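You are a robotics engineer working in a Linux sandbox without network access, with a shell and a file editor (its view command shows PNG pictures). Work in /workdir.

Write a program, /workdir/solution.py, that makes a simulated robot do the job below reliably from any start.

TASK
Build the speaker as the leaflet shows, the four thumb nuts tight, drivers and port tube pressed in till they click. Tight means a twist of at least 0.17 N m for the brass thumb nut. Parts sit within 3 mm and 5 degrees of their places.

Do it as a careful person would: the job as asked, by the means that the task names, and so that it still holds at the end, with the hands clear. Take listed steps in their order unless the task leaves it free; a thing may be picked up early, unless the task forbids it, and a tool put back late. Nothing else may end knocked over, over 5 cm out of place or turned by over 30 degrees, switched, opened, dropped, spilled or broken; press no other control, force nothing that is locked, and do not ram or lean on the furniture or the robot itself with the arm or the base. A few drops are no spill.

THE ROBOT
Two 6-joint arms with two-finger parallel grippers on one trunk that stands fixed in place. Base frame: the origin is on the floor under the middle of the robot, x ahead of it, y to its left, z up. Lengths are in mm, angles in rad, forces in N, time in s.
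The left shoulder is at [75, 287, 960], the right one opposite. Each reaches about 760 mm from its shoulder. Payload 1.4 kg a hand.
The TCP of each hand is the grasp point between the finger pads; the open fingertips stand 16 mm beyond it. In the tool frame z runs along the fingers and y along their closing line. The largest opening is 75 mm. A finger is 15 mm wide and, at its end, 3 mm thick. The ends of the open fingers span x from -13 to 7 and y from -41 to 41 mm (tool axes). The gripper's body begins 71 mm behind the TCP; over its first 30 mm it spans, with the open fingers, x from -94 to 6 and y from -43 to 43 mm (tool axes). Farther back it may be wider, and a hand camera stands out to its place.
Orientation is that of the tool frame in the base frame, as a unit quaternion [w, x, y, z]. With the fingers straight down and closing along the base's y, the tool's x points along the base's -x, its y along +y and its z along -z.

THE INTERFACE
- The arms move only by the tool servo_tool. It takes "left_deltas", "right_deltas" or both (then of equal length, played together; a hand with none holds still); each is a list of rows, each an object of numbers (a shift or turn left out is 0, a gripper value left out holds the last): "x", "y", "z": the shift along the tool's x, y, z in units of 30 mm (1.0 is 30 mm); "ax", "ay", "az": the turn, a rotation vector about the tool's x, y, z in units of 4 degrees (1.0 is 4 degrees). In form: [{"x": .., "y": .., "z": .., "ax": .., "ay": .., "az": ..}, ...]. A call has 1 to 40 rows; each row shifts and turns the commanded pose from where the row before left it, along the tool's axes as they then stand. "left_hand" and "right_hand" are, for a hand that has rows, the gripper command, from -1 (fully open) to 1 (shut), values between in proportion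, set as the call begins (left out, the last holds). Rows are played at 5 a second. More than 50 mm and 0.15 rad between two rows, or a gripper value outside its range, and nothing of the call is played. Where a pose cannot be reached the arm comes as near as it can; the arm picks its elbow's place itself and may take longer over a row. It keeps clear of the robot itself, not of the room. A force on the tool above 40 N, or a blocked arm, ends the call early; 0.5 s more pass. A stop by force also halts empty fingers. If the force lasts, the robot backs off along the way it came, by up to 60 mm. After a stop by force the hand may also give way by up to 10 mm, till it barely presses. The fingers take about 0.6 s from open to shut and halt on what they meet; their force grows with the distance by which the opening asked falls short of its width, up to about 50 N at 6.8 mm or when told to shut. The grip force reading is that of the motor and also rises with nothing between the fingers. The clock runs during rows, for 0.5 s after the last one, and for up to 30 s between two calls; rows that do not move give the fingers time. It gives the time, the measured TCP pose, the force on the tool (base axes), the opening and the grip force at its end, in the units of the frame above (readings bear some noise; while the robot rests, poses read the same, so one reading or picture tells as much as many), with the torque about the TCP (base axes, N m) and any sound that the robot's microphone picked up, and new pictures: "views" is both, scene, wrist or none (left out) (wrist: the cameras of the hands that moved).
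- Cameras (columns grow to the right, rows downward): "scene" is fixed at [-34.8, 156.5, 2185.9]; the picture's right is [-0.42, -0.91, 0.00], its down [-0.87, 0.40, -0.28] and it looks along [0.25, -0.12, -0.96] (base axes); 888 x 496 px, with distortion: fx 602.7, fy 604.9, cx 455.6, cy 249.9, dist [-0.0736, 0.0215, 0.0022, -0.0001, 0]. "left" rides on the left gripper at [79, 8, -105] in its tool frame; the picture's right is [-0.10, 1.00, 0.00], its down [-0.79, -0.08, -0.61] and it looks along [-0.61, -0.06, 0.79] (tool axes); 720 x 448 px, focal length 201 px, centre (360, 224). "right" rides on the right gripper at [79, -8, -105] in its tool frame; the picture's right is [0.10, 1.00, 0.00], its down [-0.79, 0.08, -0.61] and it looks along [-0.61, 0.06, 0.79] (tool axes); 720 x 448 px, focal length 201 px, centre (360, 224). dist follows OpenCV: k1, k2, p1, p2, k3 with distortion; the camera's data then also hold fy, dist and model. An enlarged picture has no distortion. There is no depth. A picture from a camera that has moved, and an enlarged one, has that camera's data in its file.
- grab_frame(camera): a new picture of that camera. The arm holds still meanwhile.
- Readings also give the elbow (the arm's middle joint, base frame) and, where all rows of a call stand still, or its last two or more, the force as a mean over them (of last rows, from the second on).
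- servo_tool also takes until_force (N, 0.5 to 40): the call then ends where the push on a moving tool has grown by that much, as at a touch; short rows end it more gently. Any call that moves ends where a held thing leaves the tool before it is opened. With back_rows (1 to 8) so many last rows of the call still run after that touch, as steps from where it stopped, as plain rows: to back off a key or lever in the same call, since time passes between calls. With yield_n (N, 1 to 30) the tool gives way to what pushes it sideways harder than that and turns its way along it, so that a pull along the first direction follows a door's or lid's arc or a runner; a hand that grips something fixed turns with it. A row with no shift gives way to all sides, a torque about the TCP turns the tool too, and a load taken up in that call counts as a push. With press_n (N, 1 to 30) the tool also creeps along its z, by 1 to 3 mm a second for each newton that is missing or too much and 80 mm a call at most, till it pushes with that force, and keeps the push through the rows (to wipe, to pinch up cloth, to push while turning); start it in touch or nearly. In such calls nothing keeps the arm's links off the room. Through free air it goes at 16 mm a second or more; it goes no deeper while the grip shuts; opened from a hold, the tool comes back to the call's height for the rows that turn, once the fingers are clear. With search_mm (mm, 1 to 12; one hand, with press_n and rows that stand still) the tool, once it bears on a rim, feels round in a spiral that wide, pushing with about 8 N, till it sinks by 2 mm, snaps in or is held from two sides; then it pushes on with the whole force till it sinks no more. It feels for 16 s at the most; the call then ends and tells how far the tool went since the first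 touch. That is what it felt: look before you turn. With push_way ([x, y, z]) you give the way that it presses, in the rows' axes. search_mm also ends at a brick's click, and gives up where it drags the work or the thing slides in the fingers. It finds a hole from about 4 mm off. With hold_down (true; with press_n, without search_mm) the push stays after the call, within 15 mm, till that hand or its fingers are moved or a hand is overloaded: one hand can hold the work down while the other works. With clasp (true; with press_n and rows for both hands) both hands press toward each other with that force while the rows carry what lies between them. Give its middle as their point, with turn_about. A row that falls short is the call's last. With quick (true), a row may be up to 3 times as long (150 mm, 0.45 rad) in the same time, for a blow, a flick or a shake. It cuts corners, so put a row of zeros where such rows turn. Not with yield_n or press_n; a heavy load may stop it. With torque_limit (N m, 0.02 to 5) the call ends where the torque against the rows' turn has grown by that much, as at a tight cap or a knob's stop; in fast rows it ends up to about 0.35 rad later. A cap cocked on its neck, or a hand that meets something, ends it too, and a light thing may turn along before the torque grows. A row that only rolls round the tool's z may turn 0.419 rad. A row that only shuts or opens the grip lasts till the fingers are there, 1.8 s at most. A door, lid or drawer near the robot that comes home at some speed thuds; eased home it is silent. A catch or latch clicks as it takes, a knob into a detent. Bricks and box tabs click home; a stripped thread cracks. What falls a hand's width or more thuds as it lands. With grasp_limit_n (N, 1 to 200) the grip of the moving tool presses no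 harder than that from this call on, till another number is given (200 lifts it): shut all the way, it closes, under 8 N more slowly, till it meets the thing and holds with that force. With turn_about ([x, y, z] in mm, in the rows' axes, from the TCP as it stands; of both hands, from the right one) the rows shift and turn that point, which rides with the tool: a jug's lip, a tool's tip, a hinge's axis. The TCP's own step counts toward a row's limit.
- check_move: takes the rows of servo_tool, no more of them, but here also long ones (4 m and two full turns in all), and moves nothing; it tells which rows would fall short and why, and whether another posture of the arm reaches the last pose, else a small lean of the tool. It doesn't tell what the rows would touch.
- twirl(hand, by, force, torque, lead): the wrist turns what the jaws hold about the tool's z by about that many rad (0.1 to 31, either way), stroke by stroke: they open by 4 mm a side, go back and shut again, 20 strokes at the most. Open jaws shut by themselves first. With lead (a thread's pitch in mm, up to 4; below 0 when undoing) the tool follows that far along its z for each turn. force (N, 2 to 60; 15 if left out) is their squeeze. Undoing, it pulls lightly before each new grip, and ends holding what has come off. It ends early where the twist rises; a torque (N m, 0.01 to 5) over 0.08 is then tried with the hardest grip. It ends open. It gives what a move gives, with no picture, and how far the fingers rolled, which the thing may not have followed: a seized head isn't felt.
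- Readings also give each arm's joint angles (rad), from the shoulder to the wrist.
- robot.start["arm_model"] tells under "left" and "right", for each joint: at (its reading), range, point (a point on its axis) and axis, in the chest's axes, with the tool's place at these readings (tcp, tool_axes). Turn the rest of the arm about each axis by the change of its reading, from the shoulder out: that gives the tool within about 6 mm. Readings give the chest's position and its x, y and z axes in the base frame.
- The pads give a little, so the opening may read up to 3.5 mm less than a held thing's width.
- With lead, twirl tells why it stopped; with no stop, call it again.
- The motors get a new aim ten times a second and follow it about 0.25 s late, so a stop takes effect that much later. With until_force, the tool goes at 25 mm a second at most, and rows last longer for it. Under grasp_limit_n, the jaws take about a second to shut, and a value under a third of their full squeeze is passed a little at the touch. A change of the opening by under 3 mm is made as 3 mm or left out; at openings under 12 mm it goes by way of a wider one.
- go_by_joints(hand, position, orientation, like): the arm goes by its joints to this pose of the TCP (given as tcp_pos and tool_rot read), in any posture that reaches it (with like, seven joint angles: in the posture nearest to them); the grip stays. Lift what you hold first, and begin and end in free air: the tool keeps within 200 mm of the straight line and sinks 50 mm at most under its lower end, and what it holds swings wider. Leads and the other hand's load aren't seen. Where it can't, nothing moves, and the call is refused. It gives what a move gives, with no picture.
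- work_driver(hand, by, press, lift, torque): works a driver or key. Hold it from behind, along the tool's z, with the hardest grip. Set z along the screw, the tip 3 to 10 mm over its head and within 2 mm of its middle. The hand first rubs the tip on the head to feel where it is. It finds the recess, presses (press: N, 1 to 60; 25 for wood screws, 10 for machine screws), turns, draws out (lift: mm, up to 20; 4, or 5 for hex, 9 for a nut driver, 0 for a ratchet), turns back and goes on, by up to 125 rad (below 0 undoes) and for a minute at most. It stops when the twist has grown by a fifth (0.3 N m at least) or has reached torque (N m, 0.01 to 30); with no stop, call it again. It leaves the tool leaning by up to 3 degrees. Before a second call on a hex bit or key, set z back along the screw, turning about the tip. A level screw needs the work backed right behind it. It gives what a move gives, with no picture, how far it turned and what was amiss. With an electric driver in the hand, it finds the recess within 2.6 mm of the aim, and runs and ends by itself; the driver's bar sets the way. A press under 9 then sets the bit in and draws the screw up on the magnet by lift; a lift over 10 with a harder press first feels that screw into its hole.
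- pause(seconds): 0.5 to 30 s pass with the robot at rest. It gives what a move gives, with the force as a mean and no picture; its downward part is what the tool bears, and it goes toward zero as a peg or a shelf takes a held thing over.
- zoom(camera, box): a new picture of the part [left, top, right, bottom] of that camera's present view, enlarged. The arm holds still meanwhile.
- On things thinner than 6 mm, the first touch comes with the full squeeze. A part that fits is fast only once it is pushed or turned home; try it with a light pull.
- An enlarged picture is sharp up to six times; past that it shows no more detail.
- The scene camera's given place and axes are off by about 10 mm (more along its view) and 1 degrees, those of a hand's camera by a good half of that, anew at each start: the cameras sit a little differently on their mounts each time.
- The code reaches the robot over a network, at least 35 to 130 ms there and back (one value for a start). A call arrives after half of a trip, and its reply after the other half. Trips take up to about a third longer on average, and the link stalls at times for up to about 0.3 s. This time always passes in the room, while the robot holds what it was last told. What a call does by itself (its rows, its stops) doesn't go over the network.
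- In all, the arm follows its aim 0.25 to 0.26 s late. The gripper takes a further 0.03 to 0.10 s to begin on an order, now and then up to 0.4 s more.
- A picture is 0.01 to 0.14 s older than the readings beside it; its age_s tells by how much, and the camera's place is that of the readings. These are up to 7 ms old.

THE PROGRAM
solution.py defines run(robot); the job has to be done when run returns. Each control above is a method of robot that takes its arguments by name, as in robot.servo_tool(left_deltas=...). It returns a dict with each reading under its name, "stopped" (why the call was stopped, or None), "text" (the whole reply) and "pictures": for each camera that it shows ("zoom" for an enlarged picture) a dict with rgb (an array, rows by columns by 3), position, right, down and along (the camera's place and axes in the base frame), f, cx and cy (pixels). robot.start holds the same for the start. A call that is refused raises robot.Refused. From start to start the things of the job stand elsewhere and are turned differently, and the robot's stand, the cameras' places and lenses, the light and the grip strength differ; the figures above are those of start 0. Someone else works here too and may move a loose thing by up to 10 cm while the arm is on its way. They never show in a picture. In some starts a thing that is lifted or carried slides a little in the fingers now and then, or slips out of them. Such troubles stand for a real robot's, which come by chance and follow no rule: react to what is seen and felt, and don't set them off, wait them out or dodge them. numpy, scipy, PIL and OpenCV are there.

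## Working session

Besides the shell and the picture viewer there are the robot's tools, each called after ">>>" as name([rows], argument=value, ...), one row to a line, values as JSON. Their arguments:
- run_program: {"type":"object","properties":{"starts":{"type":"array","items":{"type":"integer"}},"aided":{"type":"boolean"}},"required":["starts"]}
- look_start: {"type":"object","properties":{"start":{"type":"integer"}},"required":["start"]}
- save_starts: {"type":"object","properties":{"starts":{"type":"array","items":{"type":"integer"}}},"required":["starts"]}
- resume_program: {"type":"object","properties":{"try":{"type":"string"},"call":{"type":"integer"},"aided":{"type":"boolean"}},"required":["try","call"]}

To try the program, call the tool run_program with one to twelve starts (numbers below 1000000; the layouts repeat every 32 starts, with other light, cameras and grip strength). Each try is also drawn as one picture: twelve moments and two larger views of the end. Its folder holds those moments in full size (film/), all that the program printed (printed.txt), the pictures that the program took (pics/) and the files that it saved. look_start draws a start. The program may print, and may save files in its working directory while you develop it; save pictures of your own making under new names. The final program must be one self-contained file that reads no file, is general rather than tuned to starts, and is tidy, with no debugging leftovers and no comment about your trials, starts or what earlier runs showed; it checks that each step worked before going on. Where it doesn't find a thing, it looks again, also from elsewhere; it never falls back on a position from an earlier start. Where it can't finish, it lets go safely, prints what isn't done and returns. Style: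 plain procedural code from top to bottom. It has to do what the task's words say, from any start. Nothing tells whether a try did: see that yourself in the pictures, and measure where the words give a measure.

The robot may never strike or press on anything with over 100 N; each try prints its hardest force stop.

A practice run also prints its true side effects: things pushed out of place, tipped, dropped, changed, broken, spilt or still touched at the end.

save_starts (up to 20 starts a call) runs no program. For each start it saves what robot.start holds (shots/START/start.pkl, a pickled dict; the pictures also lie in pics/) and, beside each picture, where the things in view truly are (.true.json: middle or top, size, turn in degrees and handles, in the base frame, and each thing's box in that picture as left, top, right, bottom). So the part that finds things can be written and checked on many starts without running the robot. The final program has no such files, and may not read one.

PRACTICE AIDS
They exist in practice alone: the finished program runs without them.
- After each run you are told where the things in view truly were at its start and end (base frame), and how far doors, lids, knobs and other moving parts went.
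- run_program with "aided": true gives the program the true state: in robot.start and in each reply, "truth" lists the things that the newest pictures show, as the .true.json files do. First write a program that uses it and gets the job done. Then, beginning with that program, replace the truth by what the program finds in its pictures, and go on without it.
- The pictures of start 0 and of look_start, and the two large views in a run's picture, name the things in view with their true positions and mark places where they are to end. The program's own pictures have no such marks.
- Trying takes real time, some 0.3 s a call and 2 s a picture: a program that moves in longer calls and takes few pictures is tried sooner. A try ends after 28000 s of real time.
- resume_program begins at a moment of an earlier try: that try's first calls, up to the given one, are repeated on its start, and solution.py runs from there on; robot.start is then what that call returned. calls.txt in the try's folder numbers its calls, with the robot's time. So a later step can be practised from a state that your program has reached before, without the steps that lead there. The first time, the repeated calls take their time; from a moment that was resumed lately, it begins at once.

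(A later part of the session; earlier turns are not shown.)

```bash
cd /workdir && cat src/h_planning* src/i_handling*
```

```text
# ---------------------------------------------------------------- planning

HOVER = 50.0
GAPE = 14.0
DETOUR = 0.45
NUT_OPENING = 38.0


def clearance_maps(*left_out):
    return [(worth, height_map(standing(*left_out), margin)) for worth, margin in ((0.4, 1), (0.75, 4), (1.0, 8))]


def tilt_of(tools):
    return np.degrees(np.arccos(np.clip(-tools[..., 2, 2], -1, 1)))


def comfort(hand, tools, opening=None, maps=(), least=0.5):
    """From 1 down to 0: how well the hand can come straight down to these poses."""
    merit = np.zeros(len(tools))
    which = np.flatnonzero((tools[:, 2, 2] < -0.62) & (np.abs(tools[:, 2, 1]) < 0.36) & (apply(tools, -WRIST_TO_TCP)[:, 1] < cell.wall - 125))
    joints = np.minimum(leeway(hand, tools[which]), leeway(hand, shift(z=HOVER) @ tools[which]))
    which, joints = which[joints > 0], joints[joints > 0]
    clear = which
    merit[which] = 0.0 if maps else 1.0
    for worth, heights in maps:
        clear = clear[headroom(heights, tools[clear], hand_points(opening)) > least]
        merit[clear] = worth
    merit[which] *= (1 - np.exp(-joints / 7)) * (1 - np.maximum(tilt_of(tools[which]) - 8, 0) / 100 - np.abs(tools[which, 2, 1]))
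    return merit


def best_of(tools, opening, worth, *left_out):
    """The hand, and the number of the pose, that is best to go to from where the hands stand. The hand is None if neither can."""
    maps = clearance_maps(*left_out)
    ease = np.array([worth * comfort(hand, tools, opening, maps) * (1.2 if hand == cell.active else 1) / (1 + gap(tools, tool(hand))[1] / 300)
                     for hand in HANDS])
    side, choice = np.unravel_index(ease.argmax(), ease.shape)
    return HANDS[side] if ease.max() > 0 else None, choice


def holds(kind):
    """Every way to hold a kind of thing: the hand, the span and the tool's pose in the thing's frame."""
    return [(hand, span, grasp) for hand in HANDS for span, grasps in kind.grips for grasp in grasps]


def comforts(kind, poses, gape, maps=(), least=0.5):
    """The comfort of each hold (last axis) on a thing at these poses (first axis) in each of its symmetries."""
    poses = product(poses, kind.symmetry)
    merit = [comfort(hand, product(poses, grasps), span + gape, maps, least).reshape(-1, len(kind.symmetry), len(grasps))
             for hand in HANDS for span, grasps in kind.grips]
    return np.concatenate(merit, -1)


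def hold_tools(kind, poses):
    """The tool's poses that go with the comforts."""
    return product(poses, kind.symmetry, [grasp for _, _, grasp in holds(kind)]).reshape(len(poses), len(kind.symmetry), -1, 4, 4)


def takes(thing, gape, maps, least):
    """The merit of each hold on a thing where it lies: its comfort, the camera's view of the thing, and how it has worked so far."""
    merit = comforts(thing.kind, thing.pose[None], gape, maps, least)[0]
    tools = hold_tools(thing.kind, thing.pose[None])[0][merit > 0]
    eyes = apply(shift(z=HOVER) @ tools, cell.mounts['left'][:3, 3] * (1, 0, 1))
    sight = np.linspace(tools[:, :3, 3] + 10 * UP, eyes, 30).reshape(-1, 3)
    seen = (headroom(maps[0][1], shift(*sight.T), np.zeros((1, 3))) > 0).reshape(30, -1).all(0)
    failures = sum(np.less(np.transpose(gap(tools, bad)), (20, 25)).all(-1) for bad in cell.bad_grasps)
    merit[merit > 0] *= np.where(seen, 1, 0.4) * 0.5 ** failures
    return merit


def free_poses(thing, step, margin):
    """Poses in which a thing can be set down between the boards or on the right one."""
    left, right = (board.pose[:3, 3] for board in cell.boards)
    spots = [shift(x, y, support((x, y, 0))) for x in np.arange(cell.table_front + 45, right[0] + 120, step)
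             for y in np.arange(right[1] - 100, left[1] - 160, step)]
    poses = product(spots, thing.kind.stages)
    corners = apply(poses, np.vstack(thing.kind.solids)[::3])
    on_table = corners[..., 0].min(1) > cell.table_front + 12
    poses = poses[on_table]
    return poses[headroom(height_map(standing(thing), margin), poses, thing.kind.points) > -2]


def plan_move(thing, goals, gape, worth=1.0):
    """The first move on a thing's best way to one of the goals, with stops on the table to change the hold."""
    kind, maps = thing.kind, clearance_maps(thing)
    for take_gape, least in ((GAPE, 0.5), (8, 0.5), (5, -6)):
        take = takes(thing, take_gape, maps, least)
        if take.max() > 0.15:
            break
    put = comforts(kind, goals, gape, maps) * np.reshape(worth, (-1, 1, 1))
    if kind is not CABINET:
        put *= np.clip(((40 if kind.symmetry is ROUND else 48) - tilt_of(hold_tools(kind, goals))) / 20, 0.12, 1)
    places, last = goals, len(goals)
    if (take.max(0) * put.max((0, 1))).max() < DETOUR * 0.7:
        stops = free_poses(thing, 45, 12)
        stops = np.random.default_rng(0).permutation(stops)[:300]
        there = comforts(kind, stops, GAPE, maps)
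        onward = put.max((0, 1))
        for _ in range(4):
            via = there * DETOUR * (there * onward).max((1, 2), keepdims=True, initial=0)
            onward = np.maximum(onward, via.max((0, 1), initial=0))
        places, put = np.vstack([goals, stops]), np.vstack([put, via])
    merit = take.max(0) * put
    place, turn, hold = np.unravel_index(merit.argmax(), merit.shape)
    hand, span, grasp = holds(kind)[hold]
    return SimpleNamespace(hand=hand, span=span, grasp=grasp, relabel=kind.symmetry[take[:, hold].argmax()], merit=merit.max(),
                           opening=min(span + take_gape, 75), least=least, goal=places[place] @ kind.symmetry[turn], final=place < last)


def plan_cabinet():
    """The cabinet's next move to where all of the job is in good reach, or None if it may stay."""
    cabinet = cell.cabinet
    places = np.vstack([cabinet.pose[None], free_poses(cabinet, 15, 7)])
    studs = apply(places, np.c_[STUDS, np.zeros(4)])
    far = np.min([np.linalg.norm((studs - foot[:3, 3])[..., :2], axis=-1) for foot in FEET.values()], 0).max(1)
    worth = np.clip((560 - far) / 120, 0.02, 1) * np.clip((studs[..., 0].min(1) - 225) / 50, 0.02, 1)
    for thing in cell.things:
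        if thing.kind in (BAFFLE, BRACE):
            take = comforts(thing.kind, thing.pose[None], GAPE).max(1)
            worth *= (take * comforts(thing.kind, places @ STEPS[thing.kind].places[0], GAPE).max(1)).max(1) / max(take.max(), 0.01)
    if worth[0] > 0.6 * worth.max():
        return None
    best = np.argsort(-worth)[:200]
    return plan_move(cabinet, places[best], GAPE, (worth[best] / worth.max()) ** 2)


def plan_stop(hand):
    """The best pose in which to set the held thing down as it is held now."""
    thing = cell.held
    stops = product(np.vstack([cell.taken_from[None], free_poses(thing, 45, 12)]), thing.kind.symmetry)
    merit = comfort(hand, stops @ inv(cell.in_hand), width(hand) + 10, clearance_maps())
    merit *= np.exp(-np.linalg.norm(stops[:, :2, 3] - cell.taken_from[:2, 3], axis=1) / 300)
    return stops[merit.argmax()] if merit.max() > 0 else cell.taken_from


def plan_arc(nut):
    """The hand that can turn a nut farthest in one stroke, and its holds on the nut along that stroke."""
    heights = height_map(standing(nut), 3)
    arcs = []
    for lean in (0, 10, 20, 30):
        grasps = product(shift(z=-5), spin('z', np.arange(0, -720, -7.5)), spin('y', 180 - lean), shift(z=-12))
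        tools = nut.pose @ grasps
        clear = headroom(heights, tools, hand_points(NUT_OPENING)) > 0
        for hand in HANDS:
            room = np.minimum(leeway(hand, tools), leeway(hand, shift(z=25) @ tools))
            runs, count = ndimage.label(clear & (room > 4))
            arcs += [(np.minimum(room, 15)[runs == run].sum() * (1 - lean / 60), hand, grasps[runs == run])
                     for run in range(1, count + 1) if np.sum(runs == run) > 5]
    if not arcs:
        raise Trouble('a thumb nut is out of reach')
    return max(arcs, key=lambda arc: arc[0])[1:]


# ---------------------------------------------------------------- looking closely, taking and setting down

def look(hand, thing, margin=8.0):
    """An enlarged picture of a thing and what lies round it."""
    lens = cell.lenses[hand]
    mount = true_mount(hand, cell.flaws[hand])
    if cell.held:
        cell.held.pose = tool(hand) @ cell.in_hand
    points = apply(thing.pose, np.vstack(thing.kind.solids))
    wide = SimpleNamespace(pose=tool(hand) @ mount, f=lens['f'], centre=np.array([lens['cx'], lens['cy']]))
    pixels = np.clip(to_pixels(wide, np.vstack([points + offset for offset in block(*[-margin, margin] * 2, 0, 0)])), 0, PICTURE)
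    size = PICTURE * np.clip((np.ptp(pixels, axis=0) / PICTURE).max(), 1 / 6, 1)
    corner = np.clip((pixels.min(0) + pixels.max(0) - size) / 2, 0, PICTURE - size)
    view = snap(hand, (*corner, *(corner + size)))
    view.tool = view.pose @ inv(mount)
    if cell.held:
        cell.held.pose = view.tool @ cell.in_hand
    return view


def check_speaker(hand, span=3):
    """Look at the speaker and correct the poses of all its parts."""
    mark = landmark()
    found = refit([look(hand, mark)], mark, span, [span, span, 1.5, 0.4, 0.4, span / 2])
    if found.share < 0.5:
        cell.speaker_known = find_speaker([snap(hand)])
        raise Trouble('the speaker is not where it was')
    put_speaker(found.pose)


def inspect(thing):
    """Look at a part from close by and from three sides, to see how it lies. Tells whether it is there."""
    kind, at, others, views = thing.kind, middle(thing), screens(thing), []
    tools = product(shift(*at), turns(24), spin('y', 180 - np.array([-10, 5, 20, 35, 48])), shift(z=-60 - kind.size))
    eyes = apply(tools, cell.mounts['left'][:3, 3] * (1, 0, 1))
    worth = 0.05 + np.array([unhidden(apply(thing.pose, kind.points[::9]), eye, others).mean() ** 2 for eye in eyes])
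    for _ in range(3):
        hand, choice = best_of(tools, 60, worth)
        if hand is None:
            return False
        travel(hand, tools[choice], 60)
        views.append(look(hand, thing, 30))
        worth *= 1.01 - np.exp(-((eyes - eyes[choice]) ** 2).sum(1) / 130 ** 2)
    seats = cell.cabinet.pose @ shift(z=STEPS[kind].rests) @ STEPS[kind].places
    guesses = [thing.pose, *(seat for seat in seats if np.linalg.norm(seat[:2, 3] - at[:2]) < 30)]
    guesses += [recognise([view], kind, shift(*at) @ spin('z', heading(thing.pose)), 22, others).pose for view in views]
    trials = []
    for thing.pose in guesses:
        trials.append([refit([view], thing, 8, [4, 4, 3, 2, 2, 2]) for view in views])
    fits = max(trials, key=lambda fits: sum(map(evidence, fits)))
    best = max(fits, key=evidence).pose
    new = all(np.linalg.norm(middle(other) - apply(best, kind.middle)) > 0.7 * kind.size for other in parts(kind) if other is not thing)
    thing.inspected = new and np.median([found.share for found in fits]) > 0.45
    thing.pose = best if thing.inspected else guesses[0]
    return thing.inspected


def follow_leads(kind, poses):
    """Inspect these poses until a part of this kind is found at one. Tells whether it was."""
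    for pose in poses:
        thing = new_thing(kind, pose)
        try:
            if inspect(thing):
                return True
        finally:
            if not thing.inspected:
                cell.things.remove(thing)
    return False


def find_again(kind):
    """Look for a missing part where the overview has changed and where it was last seen, then from more and more places."""
    last, views, tried = last_seen(kind), [], []
    near = last[:3, 3]
    if follow_leads(kind, changed_places(kind)[:2] + [level(last, support(near, screens())) @ kind.rests[0]] * fallen(kind)):
        return
    for hand, aside in rounds(near):
        views += look_round(hand, aside)
        leads = [pose for pose in find(views, kind, near, 500) if all(gap(pose, old)[0] > 15 for old in tried)][:3]
        if follow_leads(kind, leads):
            return
        tried += leads


def find_missing():
    """Look for the parts that are missing, then note how the table looks."""
    for kind in missing():
        find_again(kind)
    cell.overview = overview()


def check(hand, thing):
    """Look closely at a loose part and correct its pose."""
    view = look(hand, thing, 14)
    found = refit([view], thing, 12, [8, 8, 3, 6, 6, 8])
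    if not thing.inspected:
        other = recognise([view], thing.kind, shift(*middle(thing)), 12, screens(thing))
        found = other if other.share > found.share + 0.06 else found
    if found.shown < 25:
        return
    if found.count < 0.5 * found.shown + 3:
        forget(thing)
        raise Trouble(f'the {thing.kind.name} is not where it was')
    upright = level(found.pose, support(found.pose[:3, 3]) + thing.kind.rests[0][2, 3])
    if np.all(np.less(gap(found.pose, upright), 5)):
        found = fit([view], thing.kind, found.pose, upright, [8, 8, 1, 0.4, 0.4, 6], screens(thing), (8, 5, 3, 2))
    thing.pose = found.pose


def holding(hand):
    return -5 < width(hand) - cell.span < 7 and cell.readings[hand + '_grasp_force'] > 2


def check_hold(hand):
    """Look at the held part and correct its pose in the hand. Tells whether it was seen there."""
    if not holding(hand):
        raise Trouble(f'the {cell.held.kind.name} is not in the hand')
    view = look(hand, cell.held, 12)
    for span, spread in ((3, [2, 0.5, 2, 1.5, 3, 1.5]), (9, [8, 0.8, 8, 2, 15, 2])):
        found = refit([view], cell.held, span, spread, view.tool[:3, :3])
        if found.share > 0.5:
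            cell.held.pose, cell.in_hand = found.pose, inv(view.tool) @ found.pose
            return True
    return False


def fits_between(hand, goal, opening, least, *left_out):
    """Whether the hand can still be at a pose that has changed since it was planned."""
    return leeway(hand, goal) > -2 and headroom(height_map(standing(*left_out), 1), goal[None], hand_points(opening))[0] > least


def take(thing, plan, force=200):
    """Pick a thing up. Tells whether it did, which it does not where things have moved since the plan was made."""
    hand = plan.hand
    grasp = plan.relabel @ plan.grasp
    planned = thing.pose @ grasp
    travel(hand, shift(z=HOVER) @ planned, opening=plan.opening)
    known = len(missing())
    take_stock([snap(hand)])
    if thing not in cell.things or len(missing()) > known:
        return False
    if thing is cell.cabinet:
        check_speaker(hand, 12)
    else:
        check(hand, thing)
    goal = thing.pose @ grasp
    if np.any(np.greater(gap(goal, planned), (15, 15))):
        return False
    cell.bad_grasps.append(goal)
    if not fits_between(hand, goal, plan.opening, plan.least - 6, thing):
        return False
    come_down(hand, goal, HOVER - 8, pace=9)
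    if gap(tool(hand), goal)[0] > 6:
        raise Trouble(f'something is in the way at the {thing.kind.name}')
    grip(hand, 0, force)
    thing.pose = thing.pose @ plan.relabel
    cell.held, cell.span, cell.taken_from, cell.in_hand = thing, plan.span, thing.pose, inv(tool(hand)) @ thing.pose
    cell.in_hand[1, 3] = inv(plan.grasp)[1, 3]
    if not holding(hand):
        raise Trouble(f'the {thing.kind.name} was missed')
    push(hand, shift(z=HOVER) @ goal, pace=12)
    note_lag(hand)
    if not holding(hand):
        raise Trouble(f'the {thing.kind.name} has slipped out of the hand')
    return True


def let_go(hand, gape, rise=HOVER, back=0.0):
    """Take the strain off the arm, part the jaws, draw them back and go up."""
    here = tool(hand)
    cell.lags[hand] *= 0
    push(hand, here)
    thing, cell.held = cell.held, None
    thing.pose, thing.inspected = here @ cell.in_hand, False
    grip(hand, min(cell.span + gape, 75))
    push(hand, *(shift(z=[0, 8, rise]) @ here @ shift(z=-back)), pace=12)


def set_down(hand, pose):
    """Put the held thing on the table or a board."""
    thing = cell.held
    travel(hand, shift(z=25) @ pose @ inv(cell.in_hand))
    if thing is not cell.cabinet:
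        check_hold(hand)
    push(hand, shift(z=6) @ pose @ inv(cell.in_hand))
    cell.lags[hand] *= 0
    push(hand, shift(z=-3) @ pose @ inv(cell.in_hand), pace=3)
    let_go(hand, 10, HOVER - 10, 15)
    if thing is cell.cabinet:
        put_speaker(pose)
        check_speaker(hand, 15)
    else:
        found = recognise([look(hand, thing, 25)], thing.kind, level(shift(*middle(thing)) @ spin('z', heading(pose)), TABLE), 14, screens(thing))
        thing.pose = found.pose if found.share > 0.5 else thing.pose


def get_clear():
    """After trouble: put down what is still held, free the fingers and go up."""
    hand = cell.active
    if cell.held and holding(hand):
        push(hand, shift(z=HOVER + 25) @ tool(hand), pace=10)
        renew_aim(hand)
        return set_down(hand, plan_stop(hand))
    if cell.held is cell.cabinet:
        put_speaker(level(tool(hand) @ cell.in_hand, RIM))
        cell.speaker_known = False
    elif cell.held:
        cell.held.pose = tool(hand) @ cell.in_hand
        forget(cell.held)
    cell.held = None
    cell.lags[hand] *= 0
    if cell.readings[hand + '_grasp_force'] > 2:
        grip(hand, min(width(hand) + 10, 75))
    push(hand, shift(z=max(900 - tool(hand)[2, 3], 10)) @ tool(hand), pace=12)
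    renew_aim(hand)
```

```bash
cd /workdir && cat src/j_building*
```

```text
# ---------------------------------------------------------------- the steps of the leaflet

ASIDES = np.mgrid[-5:5:41j, -5:5:41j].reshape(2, -1).T
ATTEMPTS = 24
STUD_TOUCH, NUT_SEAT, PITCH = 5.9, 27.0, 1.0
SNUG, TIGHT = 0.25, 0.42
PRESS_OPENINGS = {WOOFER: 50, TWEETER: 34, TUBE: 29}
GIVE = np.array([0.7, 0.7, 0.7, 4.0, 4.0, 4.0])  # degrees per N m


def over(place, height):
    """The tool's pose that holds the part that high over its place in the cabinet."""
    return cell.cabinet.pose @ shift(z=height) @ place @ inv(cell.in_hand)


def off_place(hand, place):
    """How far the middle of the held part is from its place, along the cabinet's axes."""
    centre = cell.held.kind.middle
    return apply(inv(cell.cabinet.pose) @ tool(hand) @ cell.in_hand, centre) - apply(place, centre)


def line_up(hand, place, height, within):
    for more in np.arange(5) * 0.2:
        settle(hand, over(place, height))
        if np.hypot(*off_place(hand, place)[:2]) < within + more:
            break


def look_and_line_up(hand, step, place):
    if not check_hold(hand) or not fits_between(hand, over(place, step.rests), cell.span, -6):
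        raise Trouble(f'the {step.kind.name} has slid in the hand')
    settle(hand, over(place, step.engages[0] + 4))
    check_speaker(hand)


def sink(hand, step, place):
    """Push a part that has engaged on down to where it rests. Tells whether it got there."""
    for extra in (0, 4, 8):
        push(hand, over(place, (step.rests or -3) - extra), pace=6)
        if off_place(hand, place)[2] < step.rests + np.clip((step.engages[1] - step.rests) / 3, 2.4, 5):
            return True
        check_hold(hand)
    return False


def feel_stud(hand, step, place):
    """Touch a stud's top with the rim of the nut's hub. Gives the place, corrected along the line of sight by the height that was felt."""
    pose = inv(cell.cabinet.pose) @ tool(hand)
    aside = shift(*4.5 * unit(pose[:2, 1])) @ place
    line_up(hand, aside, step.engages[0] + 5, 1.5)
    push(hand, over(aside, step.engages[0] - 9), pace=2.5)
    error = off_place(hand, place)[2] - STUD_TOUCH
    push(hand, over(aside, step.engages[0] + 9), pace=12, rest=0)
    ray = place[:3, 3] - apply(pose, cell.mounts[hand][:3, 3])
    slope = unit(ray[:2]) * min(np.hypot(*ray[:2]) / -ray[2], 0.85)
    return shift(*-error * slope, error) @ place if abs(error) < 4.5 else place


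def enter(hand, step, place):
    """Lower the held part gently where it is likeliest to go in, and so on, until it sinks to where it rests."""
    top, bottom = step.engages
    across = ASIDES @ unit((inv(cell.cabinet.pose) @ tool(hand))[:2, 1])
    chance = (1 + ((ASIDES ** 2).sum(1) + across ** 2) / 8) ** -2.5
    for peck in range(24):
        aside = shift(*ASIDES[chance.argmax()])
        if peck % 4 == 0:
            look_and_line_up(hand, step, aside @ place)
            goal = feel_stud(hand, step, place) if step.kind is NUT else place
        aim = aside @ goal
        if peck % 4 or step.kind is NUT or np.hypot(*off_place(hand, aim)[:2]) > step.within:
            line_up(hand, aim, top + 4, step.within)
        above = off_place(hand, goal)
        push(hand, over(aim, bottom - 6), pace=2.5)
        if step.wiggle and off_place(hand, goal)[2] > bottom - 2.5:
            push(hand, *(over(aim @ spin('z', side * step.wiggle), bottom - 6) for side in (1, -1, 0)), pace=2)
        below = off_place(hand, goal)
        if below[2] < bottom - 2.5 and sink(hand, step, goal):
            return
        if not holding(hand):
            break
        for tried in (above, below):
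            chance *= 1 - 0.55 * np.exp(-((ASIDES - tried[:2]) ** 2).sum(1) / step.within ** 2)
        push(hand, over(aim, top + 8), pace=12, rest=0)
    raise Trouble(f'the {step.kind.name} does not go in')


def confirm(hand, thing, place, slack):
    """See that a part that was let go sits at its place."""
    thing.pose = cell.cabinet.pose @ place
    if thing.kind is not BAFFLE:
        check_speaker(hand)
        thing.pose = cell.cabinet.pose @ place
    view = look(hand, thing)
    seated = refit([view], thing, 3, [3, 3, 0.3, 0.3, 0.3, 3])
    found = refit([view], thing, 9, [6, 6, 4, 8, 8, 8])
    found = seated if seated.share > 0.8 * found.share else found
    if found.share < 0.4:
        forget(thing)
        raise Trouble(f'the {thing.kind.name} is not seen at its place')
    if np.any(np.greater(gap(found.pose, thing.pose), (slack, 5))):
        thing.pose, thing.inspected = found.pose, True
        raise Trouble(f'the {thing.kind.name} is off its place')
    thing.place = place


def fit_in(hand, step, place):
    """Bring the held part to its place in the speaker."""
    thing = cell.held
    clear = max(step.engages[0], -apply(place, thing.kind.points)[:, 2].min()) + 20
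    travel(hand, over(place, clear))
    check_speaker(hand, 8)
    enter(hand, step, place)
    let_go(hand, step.gape, 55 - min(place[2, 3], 0) / 2)
    confirm(hand, thing, place, step.slack)


def bring(step, place):
    """Move the best placed loose part one stage on toward a place. Tells whether it is there."""
    goal = cell.cabinet.pose @ shift(z=step.rests) @ place
    plans = []
    for thing in sorted(loose(step.kind), key=lambda thing: gap(thing.pose, goal)[0]):
        if fallen(step.kind) and not thing.inspected and not inspect(thing):
            forget(thing)
            return False
        plans.append((plan_move(thing, goal[None], step.gape), thing))
        if plans[-1][0].merit > 0.1:
            break
    plan, thing = max(plans, key=lambda entry: entry[0].merit)
    if plan.merit <= 0:
        forget(thing)
        raise Trouble(f'no way was found to bring a {step.kind.name} to its place')
    place = place @ inv(goal) @ plan.goal
    if not take(thing, plan, step.force):
        return False
    if plan.final:
        fit_in(plan.hand, step, place)
    else:
        set_down(plan.hand, plan.goal)
    cell.bad_grasps.pop()
    return plan.final


def bring_cabinet():
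    """Move the cabinet one stage on toward where the whole job is in reach. Tells whether it is there."""
    find_missing()
    plan = plan_cabinet()
    if plan is None or plan.merit <= 0:
        return True
    if take(cell.cabinet, plan):
        set_down(plan.hand, plan.goal)
        cell.bad_grasps.pop()
    return False


def come_to_nut(hand, nut, grasp):
    travel(hand, shift(z=25) @ nut.pose @ grasp, opening=NUT_OPENING)
    check_speaker(hand, 8)
    if refit([look(hand, nut)], nut, 4, [3, 3, 2, 1, 1, 1]).share < 0.4:
        forget(nut)
        raise Trouble('a thumb nut is gone from its stud')
    settle(hand, nut.pose @ grasp)


def run_down(hand, nut, arc):
    """Turn a nut stroke by stroke until it bites. Its thread also gives a jolt as it catches, which does not count."""
    come_to_nut(hand, nut, arc[0])
    for _ in range(int(8 * 48 / len(arc))):
        tools, to_go = nut.pose @ arc, nut.place[2, 3] - NUT_SEAT
        bites = push(hand, tools[0], *tools[::2], pace=32, opening=0, rest=0, quick=True, torque_limit=SNUG if to_go < 4.5 else 2.5 * SNUG)
        reached = gap(tools, tool(hand))[1].argmin()
        nut.place = shift(z=-min(reached / 48 * PITCH, to_go)) @ nut.place
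        nut.pose = cell.cabinet.pose @ nut.place
        if bites:
            break
        push(hand, tools[reached], *tools[reached:0:-3], tools[0], pace=48, opening=NUT_OPENING, rest=0, quick=True)
    grip(hand, NUT_OPENING)
    push(hand, shift(z=25) @ tool(hand), pace=12, rest=0)
    renew_aim(hand)


def tighten(nut):
    """Run a nut down, then turn it on in small steps, reading the twist at rest. Tells whether it is tight."""
    hand, arc = plan_arc(nut)
    run_down(hand, nut, arc)
    come_to_nut(hand, nut, arc[0])
    grip(hand, 0)
    for grasp in arc[1:9]:
        push(hand, nut.pose @ grasp, pace=10, rest=2)
        nut.done = cell.readings[hand + '_wrist_torque'][2] > TIGHT
        if nut.done:
            break
    grip(hand, NUT_OPENING)
    push(hand, shift(z=30) @ tool(hand), pace=12)
    found = refit([look(hand, nut)], nut, 4, [3, 3, 3, 1, 1, 1])
    nut.done &= (inv(cell.cabinet.pose) @ found.pose)[2, 3] < NUT_SEAT + 2.5
    return nut.done


def press(hand, goal, force):
    """Lead each joint by as much as it gives way, so that the fingertips bear straight down at this pose."""
    joints = joints_for(hand, goal)
    heights = apply(links(joints + np.vstack([np.eye(6), np.zeros(6)]))[-1], (0, 0, 16))[:, 2]
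    levers = np.degrees(heights[6] - heights[:6]) / 1000
    servo(hand, aims_for(hand, [goal], GIVE * levers * force), 5.0)


def press_home(thing):
    """Press on a part's flange evenly with both fingertips, harder and harder until it clicks. Tells whether it did."""
    opening = PRESS_OPENINGS[thing.kind]
    grasps = product(ROUND, spin('y', 180 - np.array([0, 5, 10, 15, 20, 30])), shift(z=-16))
    tools = thing.pose @ grasps
    stiffness = 1 / (1 + ((tilt_of(tools) - 10) / 8) ** 2)
    hand, choice = best_of(shift(z=4) @ tools, opening, stiffness, thing)
    if hand is None:
        raise Trouble(f'the {thing.kind.name} is out of reach')
    travel(hand, shift(z=22) @ tools[choice], opening)
    check_speaker(hand, 5)
    goal = thing.pose @ grasps[choice]
    settle(hand, shift(z=7) @ goal)
    cell.sounds = ''
    for force in range(10, 46, 4):
        press(hand, goal, force)
        thing.done = 'snap' in cell.sounds
        if thing.done or cell.readings[hand + '_force'][2] > 29 or gap(tool(hand), goal)[0] > 9:
            break
        lopsided = cell.readings[hand + '_wrist_torque'] @ goal[:3, 0]
        goal = goal @ shift(z=16) @ spin('x', GIVE[4] * lopsided) @ shift(z=-16)
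    push(hand, goal, shift(z=35) @ goal, pace=12)
    return thing.done


def part_at(step, place):
    return next((thing for thing in parts(step.kind) if thing.place is not None and np.abs(thing.place - place)[:2, 3].max() < 1), None)


def fill(step, place):
    """One attempt at getting a part to a place. Tells whether it is there."""
    find_missing()
    if not loose(step.kind):
        raise Defeat(f'a {step.kind.name} was not found')
    return bring(step, place)


def finish(step, place):
    """One attempt at making the part at a place fast. Tells whether it is."""
    thing = part_at(step, place)
    if thing is None:
        fill(step, place)
        return False
    return tighten(thing) if step.kind is NUT else press_home(thing)


def persist(attempt, *arguments):
    """Repeat an attempt until it works; after trouble, get clear and look round first."""
    upset = False
    for _ in range(ATTEMPTS):
        try:
            if upset:
                get_clear()
                look_again()
                upset = False
            level_speaker()
            if attempt(*arguments):
                return
        except Trouble as trouble:
            print(f'{trouble}; trying again')
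            upset = True
    raise Defeat(f'it did not work in {ATTEMPTS} attempts')


def build():
    persist(bring_cabinet)
    for step in STEPS.values():
        for place in step.places:
            persist(fill, step, place)
            if step.kind in PRESS_OPENINGS:
                persist(finish, step, place)
        if step.kind is NUT:
            for place in sorted(step.places, key=lambda place: (cell.cabinet.pose @ place)[1, 3]):
                persist(finish, step, place)


def not_done():
    """The leaflet's steps that are still open."""
    return [step.kind.name for step in STEPS.values() for place in step.places
            if not (thing := part_at(step, place)) or step.kind.symmetry is ROUND and not thing.done]


def run(robot):
    start_up(robot)
    try:
        survey()
        build()
    except (Trouble, Defeat) as reason:
        print(f'Giving up: {reason}')
    for _ in range(3):
        try:
            get_clear()
            park(cell.active)
            break
        except Trouble as trouble:
            print(trouble)
    print('Not done: ' + ', '.join(not_done()) if not_done() else 'The speaker is built.')
```

```bash
cd /workdir && cat src/g_survey*
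```

```text
# ---------------------------------------------------------------- finding things

# Viewpoints of the right hand (x, y, z, yaw, tilt); the left hand's are their mirror images.
VIEWPOINTS = [(300, -230, 1005, 0, 8), (330, -60, 990, -20, 5), (440, -130, 975, 85, 12), (490, -200, 945, 0, 15),
              (430, -260, 965, -75, 8), (400, -350, 965, 25, 15)]
FINGERTIPS = np.array([6.0, 0.0, 16.0])


def snap(hand, box=(0, 0, *PICTURE)):
    view = take_view(hand, box)
    view.hand, view.opening, view.told = hand, width(hand), view.pose
    locate_view(view)
    return view


def overview():
    """A picture from the fixed camera, with the hands out of the way."""
    park(cell.active)
    return take_view('scene', (0, 0, *cell.scene_size))


def new_thing(kind, pose):
    """A thing gets a place, which is its pose in the cabinet's frame, once it is part of the speaker."""
    thing = Record(kind=kind, pose=pose, place=None, inspected=False, done=False)
    cell.things.append(thing)
    return thing


def screens(*left_out):
    """The things that may hide another."""
    return [thing for thing in cell.things if thing not in left_out and thing.kind not in (BOARD, CHEST)]


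def find_fingertips(view):
    """Where the middle between the fingertips lies in the camera's frame."""
    view = Record(**{**vars(view), 'pose': cell.mounts[view.hand], 'free': np.ones_like(view.free)})
    tips = define('fingertips', [block(-9, 0, -9, 9, 90, 99)], lambda eye, up: [('dark', fingertip_edges(view.opening))])
    guesses = search([view], tips, [shift(*view.pose[:3, 2] * depth) for depth in range(-24, 25, 4)], 14)
    best = max((fit([view], tips, guess, guess, [9, 9, 9, 0.05, 0.05, 0.6]) for guess in guesses), key=lambda found: found.count)
    return apply(inv(view.pose) @ best.pose, FINGERTIPS), best.share


def weigh(info):
    """The matrix that turns a sighting's pose error into standard deviations."""
    floor = np.diag(np.r_[0.5, 0.5, 0.5, 0.0015, 0.0015, 0.0015] ** 2)
    values, vectors = np.linalg.eigh(info @ np.linalg.inv(np.eye(6) + floor @ info))
    return np.sqrt(np.maximum(values, 0))[:, None] * vectors.T


def sighting(view, thing, found):
    return SimpleNamespace(view=view, thing=thing, seen=inv(view.pose) @ found.pose, axes=view.pose[:3, :3], weights=weigh(found.info))


def calibrate(sightings, views):
    """Find the arms' flaws, and the landmarks' places on the table, that explain all sightings."""
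    marks = [thing for thing in cell.things if any(s.thing is thing for s in sightings)]
    which = np.array([[thing is s.thing for thing in marks].index(True) for s in sightings])
    hands = np.array([s.view.hand for s in sightings])
    told, seen, weights = (np.array(values) for values in zip(*[(s.view.told, s.seen, s.weights) for s in sightings]))
    places = np.array([thing.pose for thing in marks])

    def unpack(x):
        flaws = dict(zip(HANDS, FLAWS_USUAL + FLAWS_SPREAD * x[:42].reshape(2, 21)))
        dx, dy, turn = x[42:].reshape(-1, 3).T
        return flaws, shift(dx, dy) @ places @ spin('z', turn)

    def misses(x):
        flaws, poses = unpack(x)
        cameras, tips = told.copy(), []
        for hand in set(hands):
            cameras[hands == hand] = true_camera(hand, flaws[hand], told[hands == hand])
            tips.append((apply(inv(true_mount(hand, flaws[hand])), FINGERTIPS) - cell.fingertips[hand]) / 0.2)
        errors = (weights @ twist_between(poses[which], cameras @ seen)[..., None])[..., 0]
        errors /= (1 + (errors ** 2).sum(1, keepdims=True) / 20) ** 0.35
        return np.r_[errors.ravel(), np.ravel(tips), x[:42]]

    start = np.r_[((np.array([cell.flaws[hand] for hand in HANDS]) - FLAWS_USUAL) / FLAWS_SPREAD).ravel(), np.zeros(3 * len(marks))]
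    cell.flaws, poses = unpack(least_squares(misses, start, max_nfev=25, ftol=1e-4).x)
    for thing, pose in zip(marks, poses):
        thing.pose = pose
    for view in views:
        locate_view(view)


def sight(view, thing, span, tilt):
    """A sighting of a landmark that may be off by that many mm and degrees, or None."""
    others = screens(thing)
    guesses = search([view], thing.kind, thing.pose @ spin('z', np.array([-1, 0, 1]) * tilt), span, others, 2)
    reaches = (span / 3, span / 5, 8, 5, 3, 2) if span > 24 else (5, 3, 2)
    fits = [fit([view], thing.kind, guess, guess, [span] * 3 + [tilt] * 3, others, reaches) for guess in guesses]
    best = max(fits, key=lambda found: found.count)
    return sighting(view, thing, best) if best.count > 50 and best.share > 0.4 else None


def table_grid(z, step=4):
    return np.stack(np.broadcast_arrays(*np.mgrid[170:800:step, -680:680:step], z), -1).astype(float)


def guess_board(view):
    """Where the board on the camera's own side lies, going by the front part of its green surface."""
    grid = table_grid(BOARD_TOP)
    pixels = to_pixels(view, grid)
    usable = in_sight(view, pixels) & (grid[..., 1] * FEET[view.hand][1, 3] > 0)
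    green = lookup(shade(view, 'green'), pixels)[..., 0]
    patch = np.float32(usable & (green > np.percentile(green[usable], 95) - 0.17))
    cover = cv2.blur(patch, (67, 20), borderType=cv2.BORDER_CONSTANT)
    score = cover - np.pad(cover, ((20, 0), (0, 0)))[:-20]
    return shift(*grid[np.unravel_index(score.argmax(), score.shape)] + (114, 0, 0))


def support(points, others=()):
    """The height of the surface under these points: the table, a board, or the floor of one of the other things."""
    height = np.full(np.shape(points)[:-1], TABLE)
    for thing in (*cell.boards, *others):
        if thing.kind.floor:
            over = (np.abs(apply(inv(thing.pose), points)[..., :2]) < thing.kind.floor[:2]).all(-1)
            height = np.where(over, np.maximum(height, thing.pose[2, 3] + thing.kind.floor[2]), height)
    return height


def fallen(kind):
    """Whether a part of this kind has been missed, so that it may lie anywhere and anyhow."""
    return kind.name in cell.lost


def last_seen(kind):
    return cell.lost.get(kind.name, cell.boards[kind.symmetry is ROUND].pose)


def plan_view(views, grid, colour):
    """The shade that most views show at these places."""
    plans = []
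    for view in views:
        pixels = to_pixels(view, grid)
        steep = unit(view.pose[:3, 3] - grid)[..., 2] > 110 / view.f
        plan = np.ma.masked_array(lookup(shade(view, colour), pixels)[..., 0], ~(in_sight(view, pixels) & on_table(grid) & steep))
        plans.append(plan - np.ma.median(plan))
    return np.float32(np.ma.median(np.ma.stack(plans), 0).filled(0))


def on_table(points):
    right = cell.boards[1].pose[:3, 3]
    return ((points[..., :2] > (cell.table_front + 10, right[1] - 250)) & (points[..., :2] < (right[0] + 280, cell.wall - 110))).all(-1)


def patches(plan, grid, kind, free, least):
    """The free places at which a plan view shows a patch of this kind's size, the clearest first."""
    half = int(kind.size / 4) + 6
    headings = np.arange(0, 180, 7.5) if kind.size > 100 else np.zeros(1)
    scores = []
    for turn in headings:
        outer = apply(spin('z', turn) @ kind.rests[0], kind.points) if kind.size > 100 else ring(0.5 * kind.size + 3, 0)
        inner = cv2.fillConvexPoly(np.zeros((2 * half + 1,) * 2, 'float32'), cv2.convexHull(np.int32(outer[:, 1::-1] / 4 + half + 0.5)), 1)
        around = cv2.dilate(inner, np.ones((11, 11))) - cv2.dilate(inner, np.ones((3, 3)))
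        scores.append(cv2.filter2D(plan, -1, inner / inner.sum() - around / around.sum(), borderType=cv2.BORDER_CONSTANT))
    score, turn = np.max(scores, 0) * free, headings[np.argmax(scores, 0)]
    peaks = (score == ndimage.maximum_filter(score, half)) & (score > least)
    order = np.argsort(-score[peaks])[:12]
    return list(shift(*grid[peaks][order].T) @ spin('z', turn[peaks][order]))


def ground(kind):
    """A grid on the surfaces on which a thing of this kind may lie, and which of its places are free."""
    grid = table_grid(support(table_grid(0), screens() if fallen(kind) else ()))
    heights = height_map(standing(), 0 if fallen(kind) else 4)[tuple((grid[..., :2] - MAP_CORNER).astype(int).transpose(2, 0, 1))]
    return grid, on_table(grid) & (heights < grid[..., 2] + 13)


def contrast(views, grid):
    """How much these places differ from their surroundings, in any way."""
    plans = [plan_view(views, grid, colour) * weight for colour, weight in (('green', 2), ('wood', 1), ('light', 1))]
    return np.minimum(sum(np.abs(plan - ndimage.median_filter(plan, 31)) for plan in plans), 1)


def likely_places(views, kind, near, radius):
    """Places that show this kind's colour; after a fall, also places that stand out in any way."""
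    grid, free = ground(kind)
    free &= np.linalg.norm(grid[..., :2] - near[:2], axis=-1) < radius
    top = grid + UP * (apply(kind.rests[0], kind.points)[:, 2].max() - 4)
    places = patches(np.maximum(plan_view(views, top, kind.colour), -0.25), top, kind, free, 0)
    return places + (patches(contrast(views, grid + 16 * UP), grid + 16 * UP, kind, free, 0) if fallen(kind) else [])


def changed_places(kind):
    """Poses for a thing of this kind at the places where something has appeared since the last overview."""
    view, before = overview(), cell.overview.smooth
    offsets = [board.pose - refit([view], board, 60, [60, 60, 1, 0.1, 0.1, 2]).pose for board in cell.boards]
    view.pose[:3, 3] += np.mean(offsets, 0)[:3, 3]
    change = cv2.GaussianBlur(view.smooth - before * np.median(view.smooth / before, (0, 1)), (0, 0), 1)
    change = np.abs(change).max(-1) / (view.smooth + before + 100).mean(-1)
    grid, free = ground(kind)
    plan = np.minimum(12 * lookup(change, to_pixels(view, grid + 16 * UP)), contrast([view], grid + 16 * UP))
    return [place @ kind.rests[0] for place in patches(plan, grid, kind, free, 0.12)]


def best_views(views, point, count):
    usable = [view for view in views if in_sight(view, to_pixels(view, point + block(-12, 12, -12, 12, 0, 0))).all()
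              and unhidden(point[None], view.pose[:3, 3], screens())[0]]
    return sorted(usable, key=lambda view: np.linalg.norm((view.pose[:3, 3] - point) * (1.5, 1.5, 1)) / view.f)[:count]


def evidence(found):
    """The edge points that were found, less those that were not."""
    return 2 * found.count - found.shown


def recognise(views, kind, place, span, others):
    """The best fit of a kind of thing, resting in any of its ways near a place."""
    floor = shift(z=support(place[:3, 3], others if fallen(kind) else ()) - place[2, 3]) @ place
    guesses = search(views, kind, floor @ kind.rests, span, others, 4) + search(views, kind, floor @ kind.rests[:1], span, others, 1)
    guesses += search(views, kind, floor @ kind.spills, span, others, 8) if fallen(kind) else []
    fits = [fit(views, kind, guess, guess, [15, 15, 5, 8, 8, 15], others) for guess in guesses]
    return max(fits, key=evidence if fallen(kind) else lambda found: found.share + 0.04 * (found.pose[2, 2] > 0.98))


def refit(views, thing, span, spread, axes=np.eye(3)):
    """The best fit of a thing near where it is thought to be."""
    others = screens(thing)
    turn = [0] if thing.kind.symmetry is ROUND or span < 4 else [-spread[5] / 2, 0, spread[5] / 2]
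    guesses = [thing.pose, *search(views, thing.kind, thing.pose @ spin('z', turn), span, others, 1)]
    fits = [fit(views, thing.kind, guess, thing.pose, spread, others, axes=axes) for guess in guesses]
    return max(fits, key=lambda found: found.count)


def find(views, kind, near, radius):
    """The poses in which the views show a thing of this kind that is not known yet, the likeliest first."""
    heights, ranked = height_map(standing(), 0), []
    for place in likely_places(views, kind, near, radius):
        close = best_views(views, place[:3, 3], 3)
        found = close and recognise(close, kind, place, min(0.4 * kind.size + 4, 24), screens())
        if not found or found.share < (0.5 if fallen(kind) else 0.58):
            continue
        if np.median(headroom(heights, shift(*apply(found.pose, kind.points).T), np.zeros((1, 3)))) >= 0:
            weight = found.count / (1 + np.linalg.norm(found.pose[:2, 3] - near[:2]) / 300) if fallen(kind) else 1
            ranked.append((weight * found.share ** 2, found.pose))
            if found.share > 0.7 and not fallen(kind):
                break
    return [pose for _, pose in sorted(ranked, key=lambda entry: -entry[0])]


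def sight_all(views, things, span, tilt):
    return [seen for view in views for thing in things if (seen := sight(view, thing, span, tilt))]


def find_leaflet(views):
    """The leaflet stands behind the boards."""
    behind = np.mean([board.pose[0, 3] for board in cell.boards]) + 205
    near = best_views(views, np.array([behind + 20, 50, TABLE + 40]), 5)
    guesses = product(shift(behind, np.arange(-200, 301, 100), TABLE), spin('z', [-8, -4, 0, 4, 8]))
    fits = [fit(near, LEAFLET, guess, guess, [40, 40, 3, 1, 1, 8], screens(), (20, 12, 8, 5, 3, 2))
            for guess in search(near, LEAFLET, guesses, 60, screens(), 4)]
    return max(fits, key=lambda found: found.count)


def learn_arms(views):
    """Find the boards, the cabinet and the baffle, and calibrate both arms on them. The boards tell where the table ends."""
    own = {hand: [view for view in views if view.hand == hand] for hand in HANDS}
    cell.boards = [new_thing(BOARD, guess_board(own[hand][0])) for hand in HANDS]
    sightings = []
    for number, pair in enumerate(zip(*own.values())):
        for view, board in zip(pair, cell.boards):
            sightings += sight_all([view], [board], 36 if number else 60, 3 if number else 6)
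        calibrate(sightings, views)
    for hand, board in zip(HANDS, cell.boards[::-1]):
        sightings += sight_all(own[hand][:2], [board], 60, 3)
    calibrate(sightings, views)
    left, right = (board.pose[:3, 3] for board in cell.boards)
    cell.table_front, cell.wall = min(left[0], right[0]) - 205, right[1] + 968
    for kind, near, z in ((CABINET, (left + right) / 2, RIM), (BAFFLE, left, BOARD_TOP + 26)):
        poses = find(views, kind, near, 260)
        if not poses:
            raise Trouble(f'the {kind.name} was not found')
        new_thing(kind, level(poses[0], z))
    for span in (20, 8):
        sightings = sight_all(views, cell.things[-4:], span, 1)
        calibrate(sightings, views)
    cell.cabinet, cell.speaker_known = cell.things[-2], True
    cell.cabinet.place = np.eye(4)


def look_round(hand, aside=0.0):
    """Take wide pictures of the table from all of a hand's viewpoints, shifted that far toward the middle."""
    side = -np.sign(FEET[hand][1, 3])
    views = []
    for x, y, z, yaw, tilt in VIEWPOINTS:
        travel(hand, stance(x - aside / 2, side * (y + aside), z, side * yaw, tilt), 0 if hand in cell.fingertips else None)
        if hand not in cell.fingertips:
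            cell.fingertips[hand], _ = find_fingertips(snap(hand, (270, 160, 450, 272)))
            cell.flaws[hand][15:18] = FINGERTIPS - apply(cell.mounts[hand], cell.fingertips[hand])
            grip(hand, 0)
        views.append(snap(hand))
    return views


def parts(kind):
    return [thing for thing in cell.things if thing.kind is kind]


def loose(kind):
    return [thing for thing in parts(kind) if thing.place is None]


def missing():
    return [kind for kind, step in STEPS.items() for _ in range(len(step.places) - len(parts(kind)))]


def forget(thing):
    cell.things.remove(thing)
    cell.lost[thing.kind.name] = level(shift(*middle(thing) - thing.pose[:3, 3]) @ thing.pose, TABLE)


def landmark():
    """The part of the speaker that shows best where it stands."""
    return next((thing for thing in parts(BAFFLE) if thing.place is not None), cell.cabinet)


def put_speaker(pose):
    """Note the pose of the speaker's landmark, and so of all its parts."""
    origin = pose @ inv(landmark().place)
    for thing in cell.things:
        if thing.place is not None:
            thing.pose = origin @ thing.place


def level_speaker():
    """Drop the slight lean that close looks have added up to."""
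    mark = landmark()
    put_speaker(level(mark.pose, support(mark.pose[:3, 3]) + RIM - TABLE + mark.place[2, 3]))


def views_of(views, thing):
    top = apply(thing.pose, thing.kind.points)[:, 2].max()
    return best_views(views, np.r_[middle(thing)[:2], top + 2], 3)


def find_speaker(views):
    """Look for the speaker where it stood, then all round there. Tells whether it was found."""
    mark = landmark()
    close = views_of(views, mark)
    others = [thing for thing in screens() if thing.place is None]
    for turns, span in (([0], 12), (np.arange(-90, 91, 6), 110)):
        guesses = search(close, mark.kind, mark.pose @ spin('z', turns), span, others, 6) if close else []
        for guess in guesses:
            found = fit(close, mark.kind, guess, guess, [15, 15, 2, 0.5, 0.5, 8], others, (14, 8, 5, 3, 2))
            if found.share > 0.55:
                put_speaker(found.pose)
                return True
    return False


def take_stock(views):
    """Follow the loose parts, and forget those that are not where they were."""
    for thing in [thing for kind in STEPS for thing in loose(kind)]:
        close = [view for view in views_of(views, thing) if np.linalg.norm(view.pose[:3, 3] - middle(thing)) < 330]
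        if close:
            found = refit(close, thing, 12, [8, 8, 1, 1, 1, 6])
            if found.shown > 30 and found.count < 0.4 * found.shown:
                forget(thing)
            elif found.share > 0.55 and gap(found.pose, thing.pose)[0] > 3:
                thing.pose = found.pose


def rounds(near):
    """The order in which to look round for something near a point: the hand, and how far aside."""
    hands = sorted(HANDS, key=lambda hand: np.linalg.norm(FEET[hand][:3, 3] - near))
    return [(hand, aside) for aside in (30, -25) for hand in hands]


def look_again():
    """See where the speaker and the loose parts are, from more and more places until the speaker is found."""
    views = [snap(cell.active)]
    for hand, aside in [(None, 0), *rounds(middle(cell.cabinet))]:
        views += look_round(hand, aside) if hand else []
        cell.speaker_known = find_speaker(views) or cell.speaker_known
        if cell.speaker_known:
            return take_stock(views)
    raise Trouble('the speaker was not found')


def start_up(robot):
    cell.robot, cell.readings, cell.sounds = robot, dict(robot.start), ''
    cell.lenses, cell.scene_size = robot.start['pictures'], robot.start['pictures']['scene']['rgb'].shape[1::-1]
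    cell.mounts = {hand: inv(read_tool(hand)) @ camera_of(cell.lenses[hand]) for hand in HANDS}
    cell.flaws = {hand: FLAWS_USUAL.copy() for hand in HANDS}
    cell.aims = {hand: read_tool(hand) for hand in HANDS}
    cell.lags = {hand: np.zeros(6) for hand in HANDS}
    cell.things, cell.fingertips, cell.held, cell.active, cell.bad_grasps, cell.lost = [], {}, None, 'right', [], {}
    new_thing(CHEST, np.eye(4))


def find_everything(views):
    learn_arms(views)
    new_thing(LEAFLET, find_leaflet(views).pose)
    holder = cell.boards[0].pose @ BRACE_HOLDER
    found = recognise(best_views(views, holder[:3, 3], 3), BRACE, holder, 15, screens())
    if found.share > 0.55:
        new_thing(BRACE, found.pose)
    for kind in missing():
        for pose in find(views, kind, last_seen(kind)[:3, 3], 340)[:1]:
            new_thing(kind, pose)
    cell.overview = overview()


def survey():
    for aside in (0, 30, -25):
        try:
            find_everything(look_round('left', aside) + look_round('right', aside))
            break
        except Trouble as trouble:
            print(f'{trouble}; looking again')
            del cell.things[1:]
    else:
        raise Defeat('the work place was not recognised')
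```

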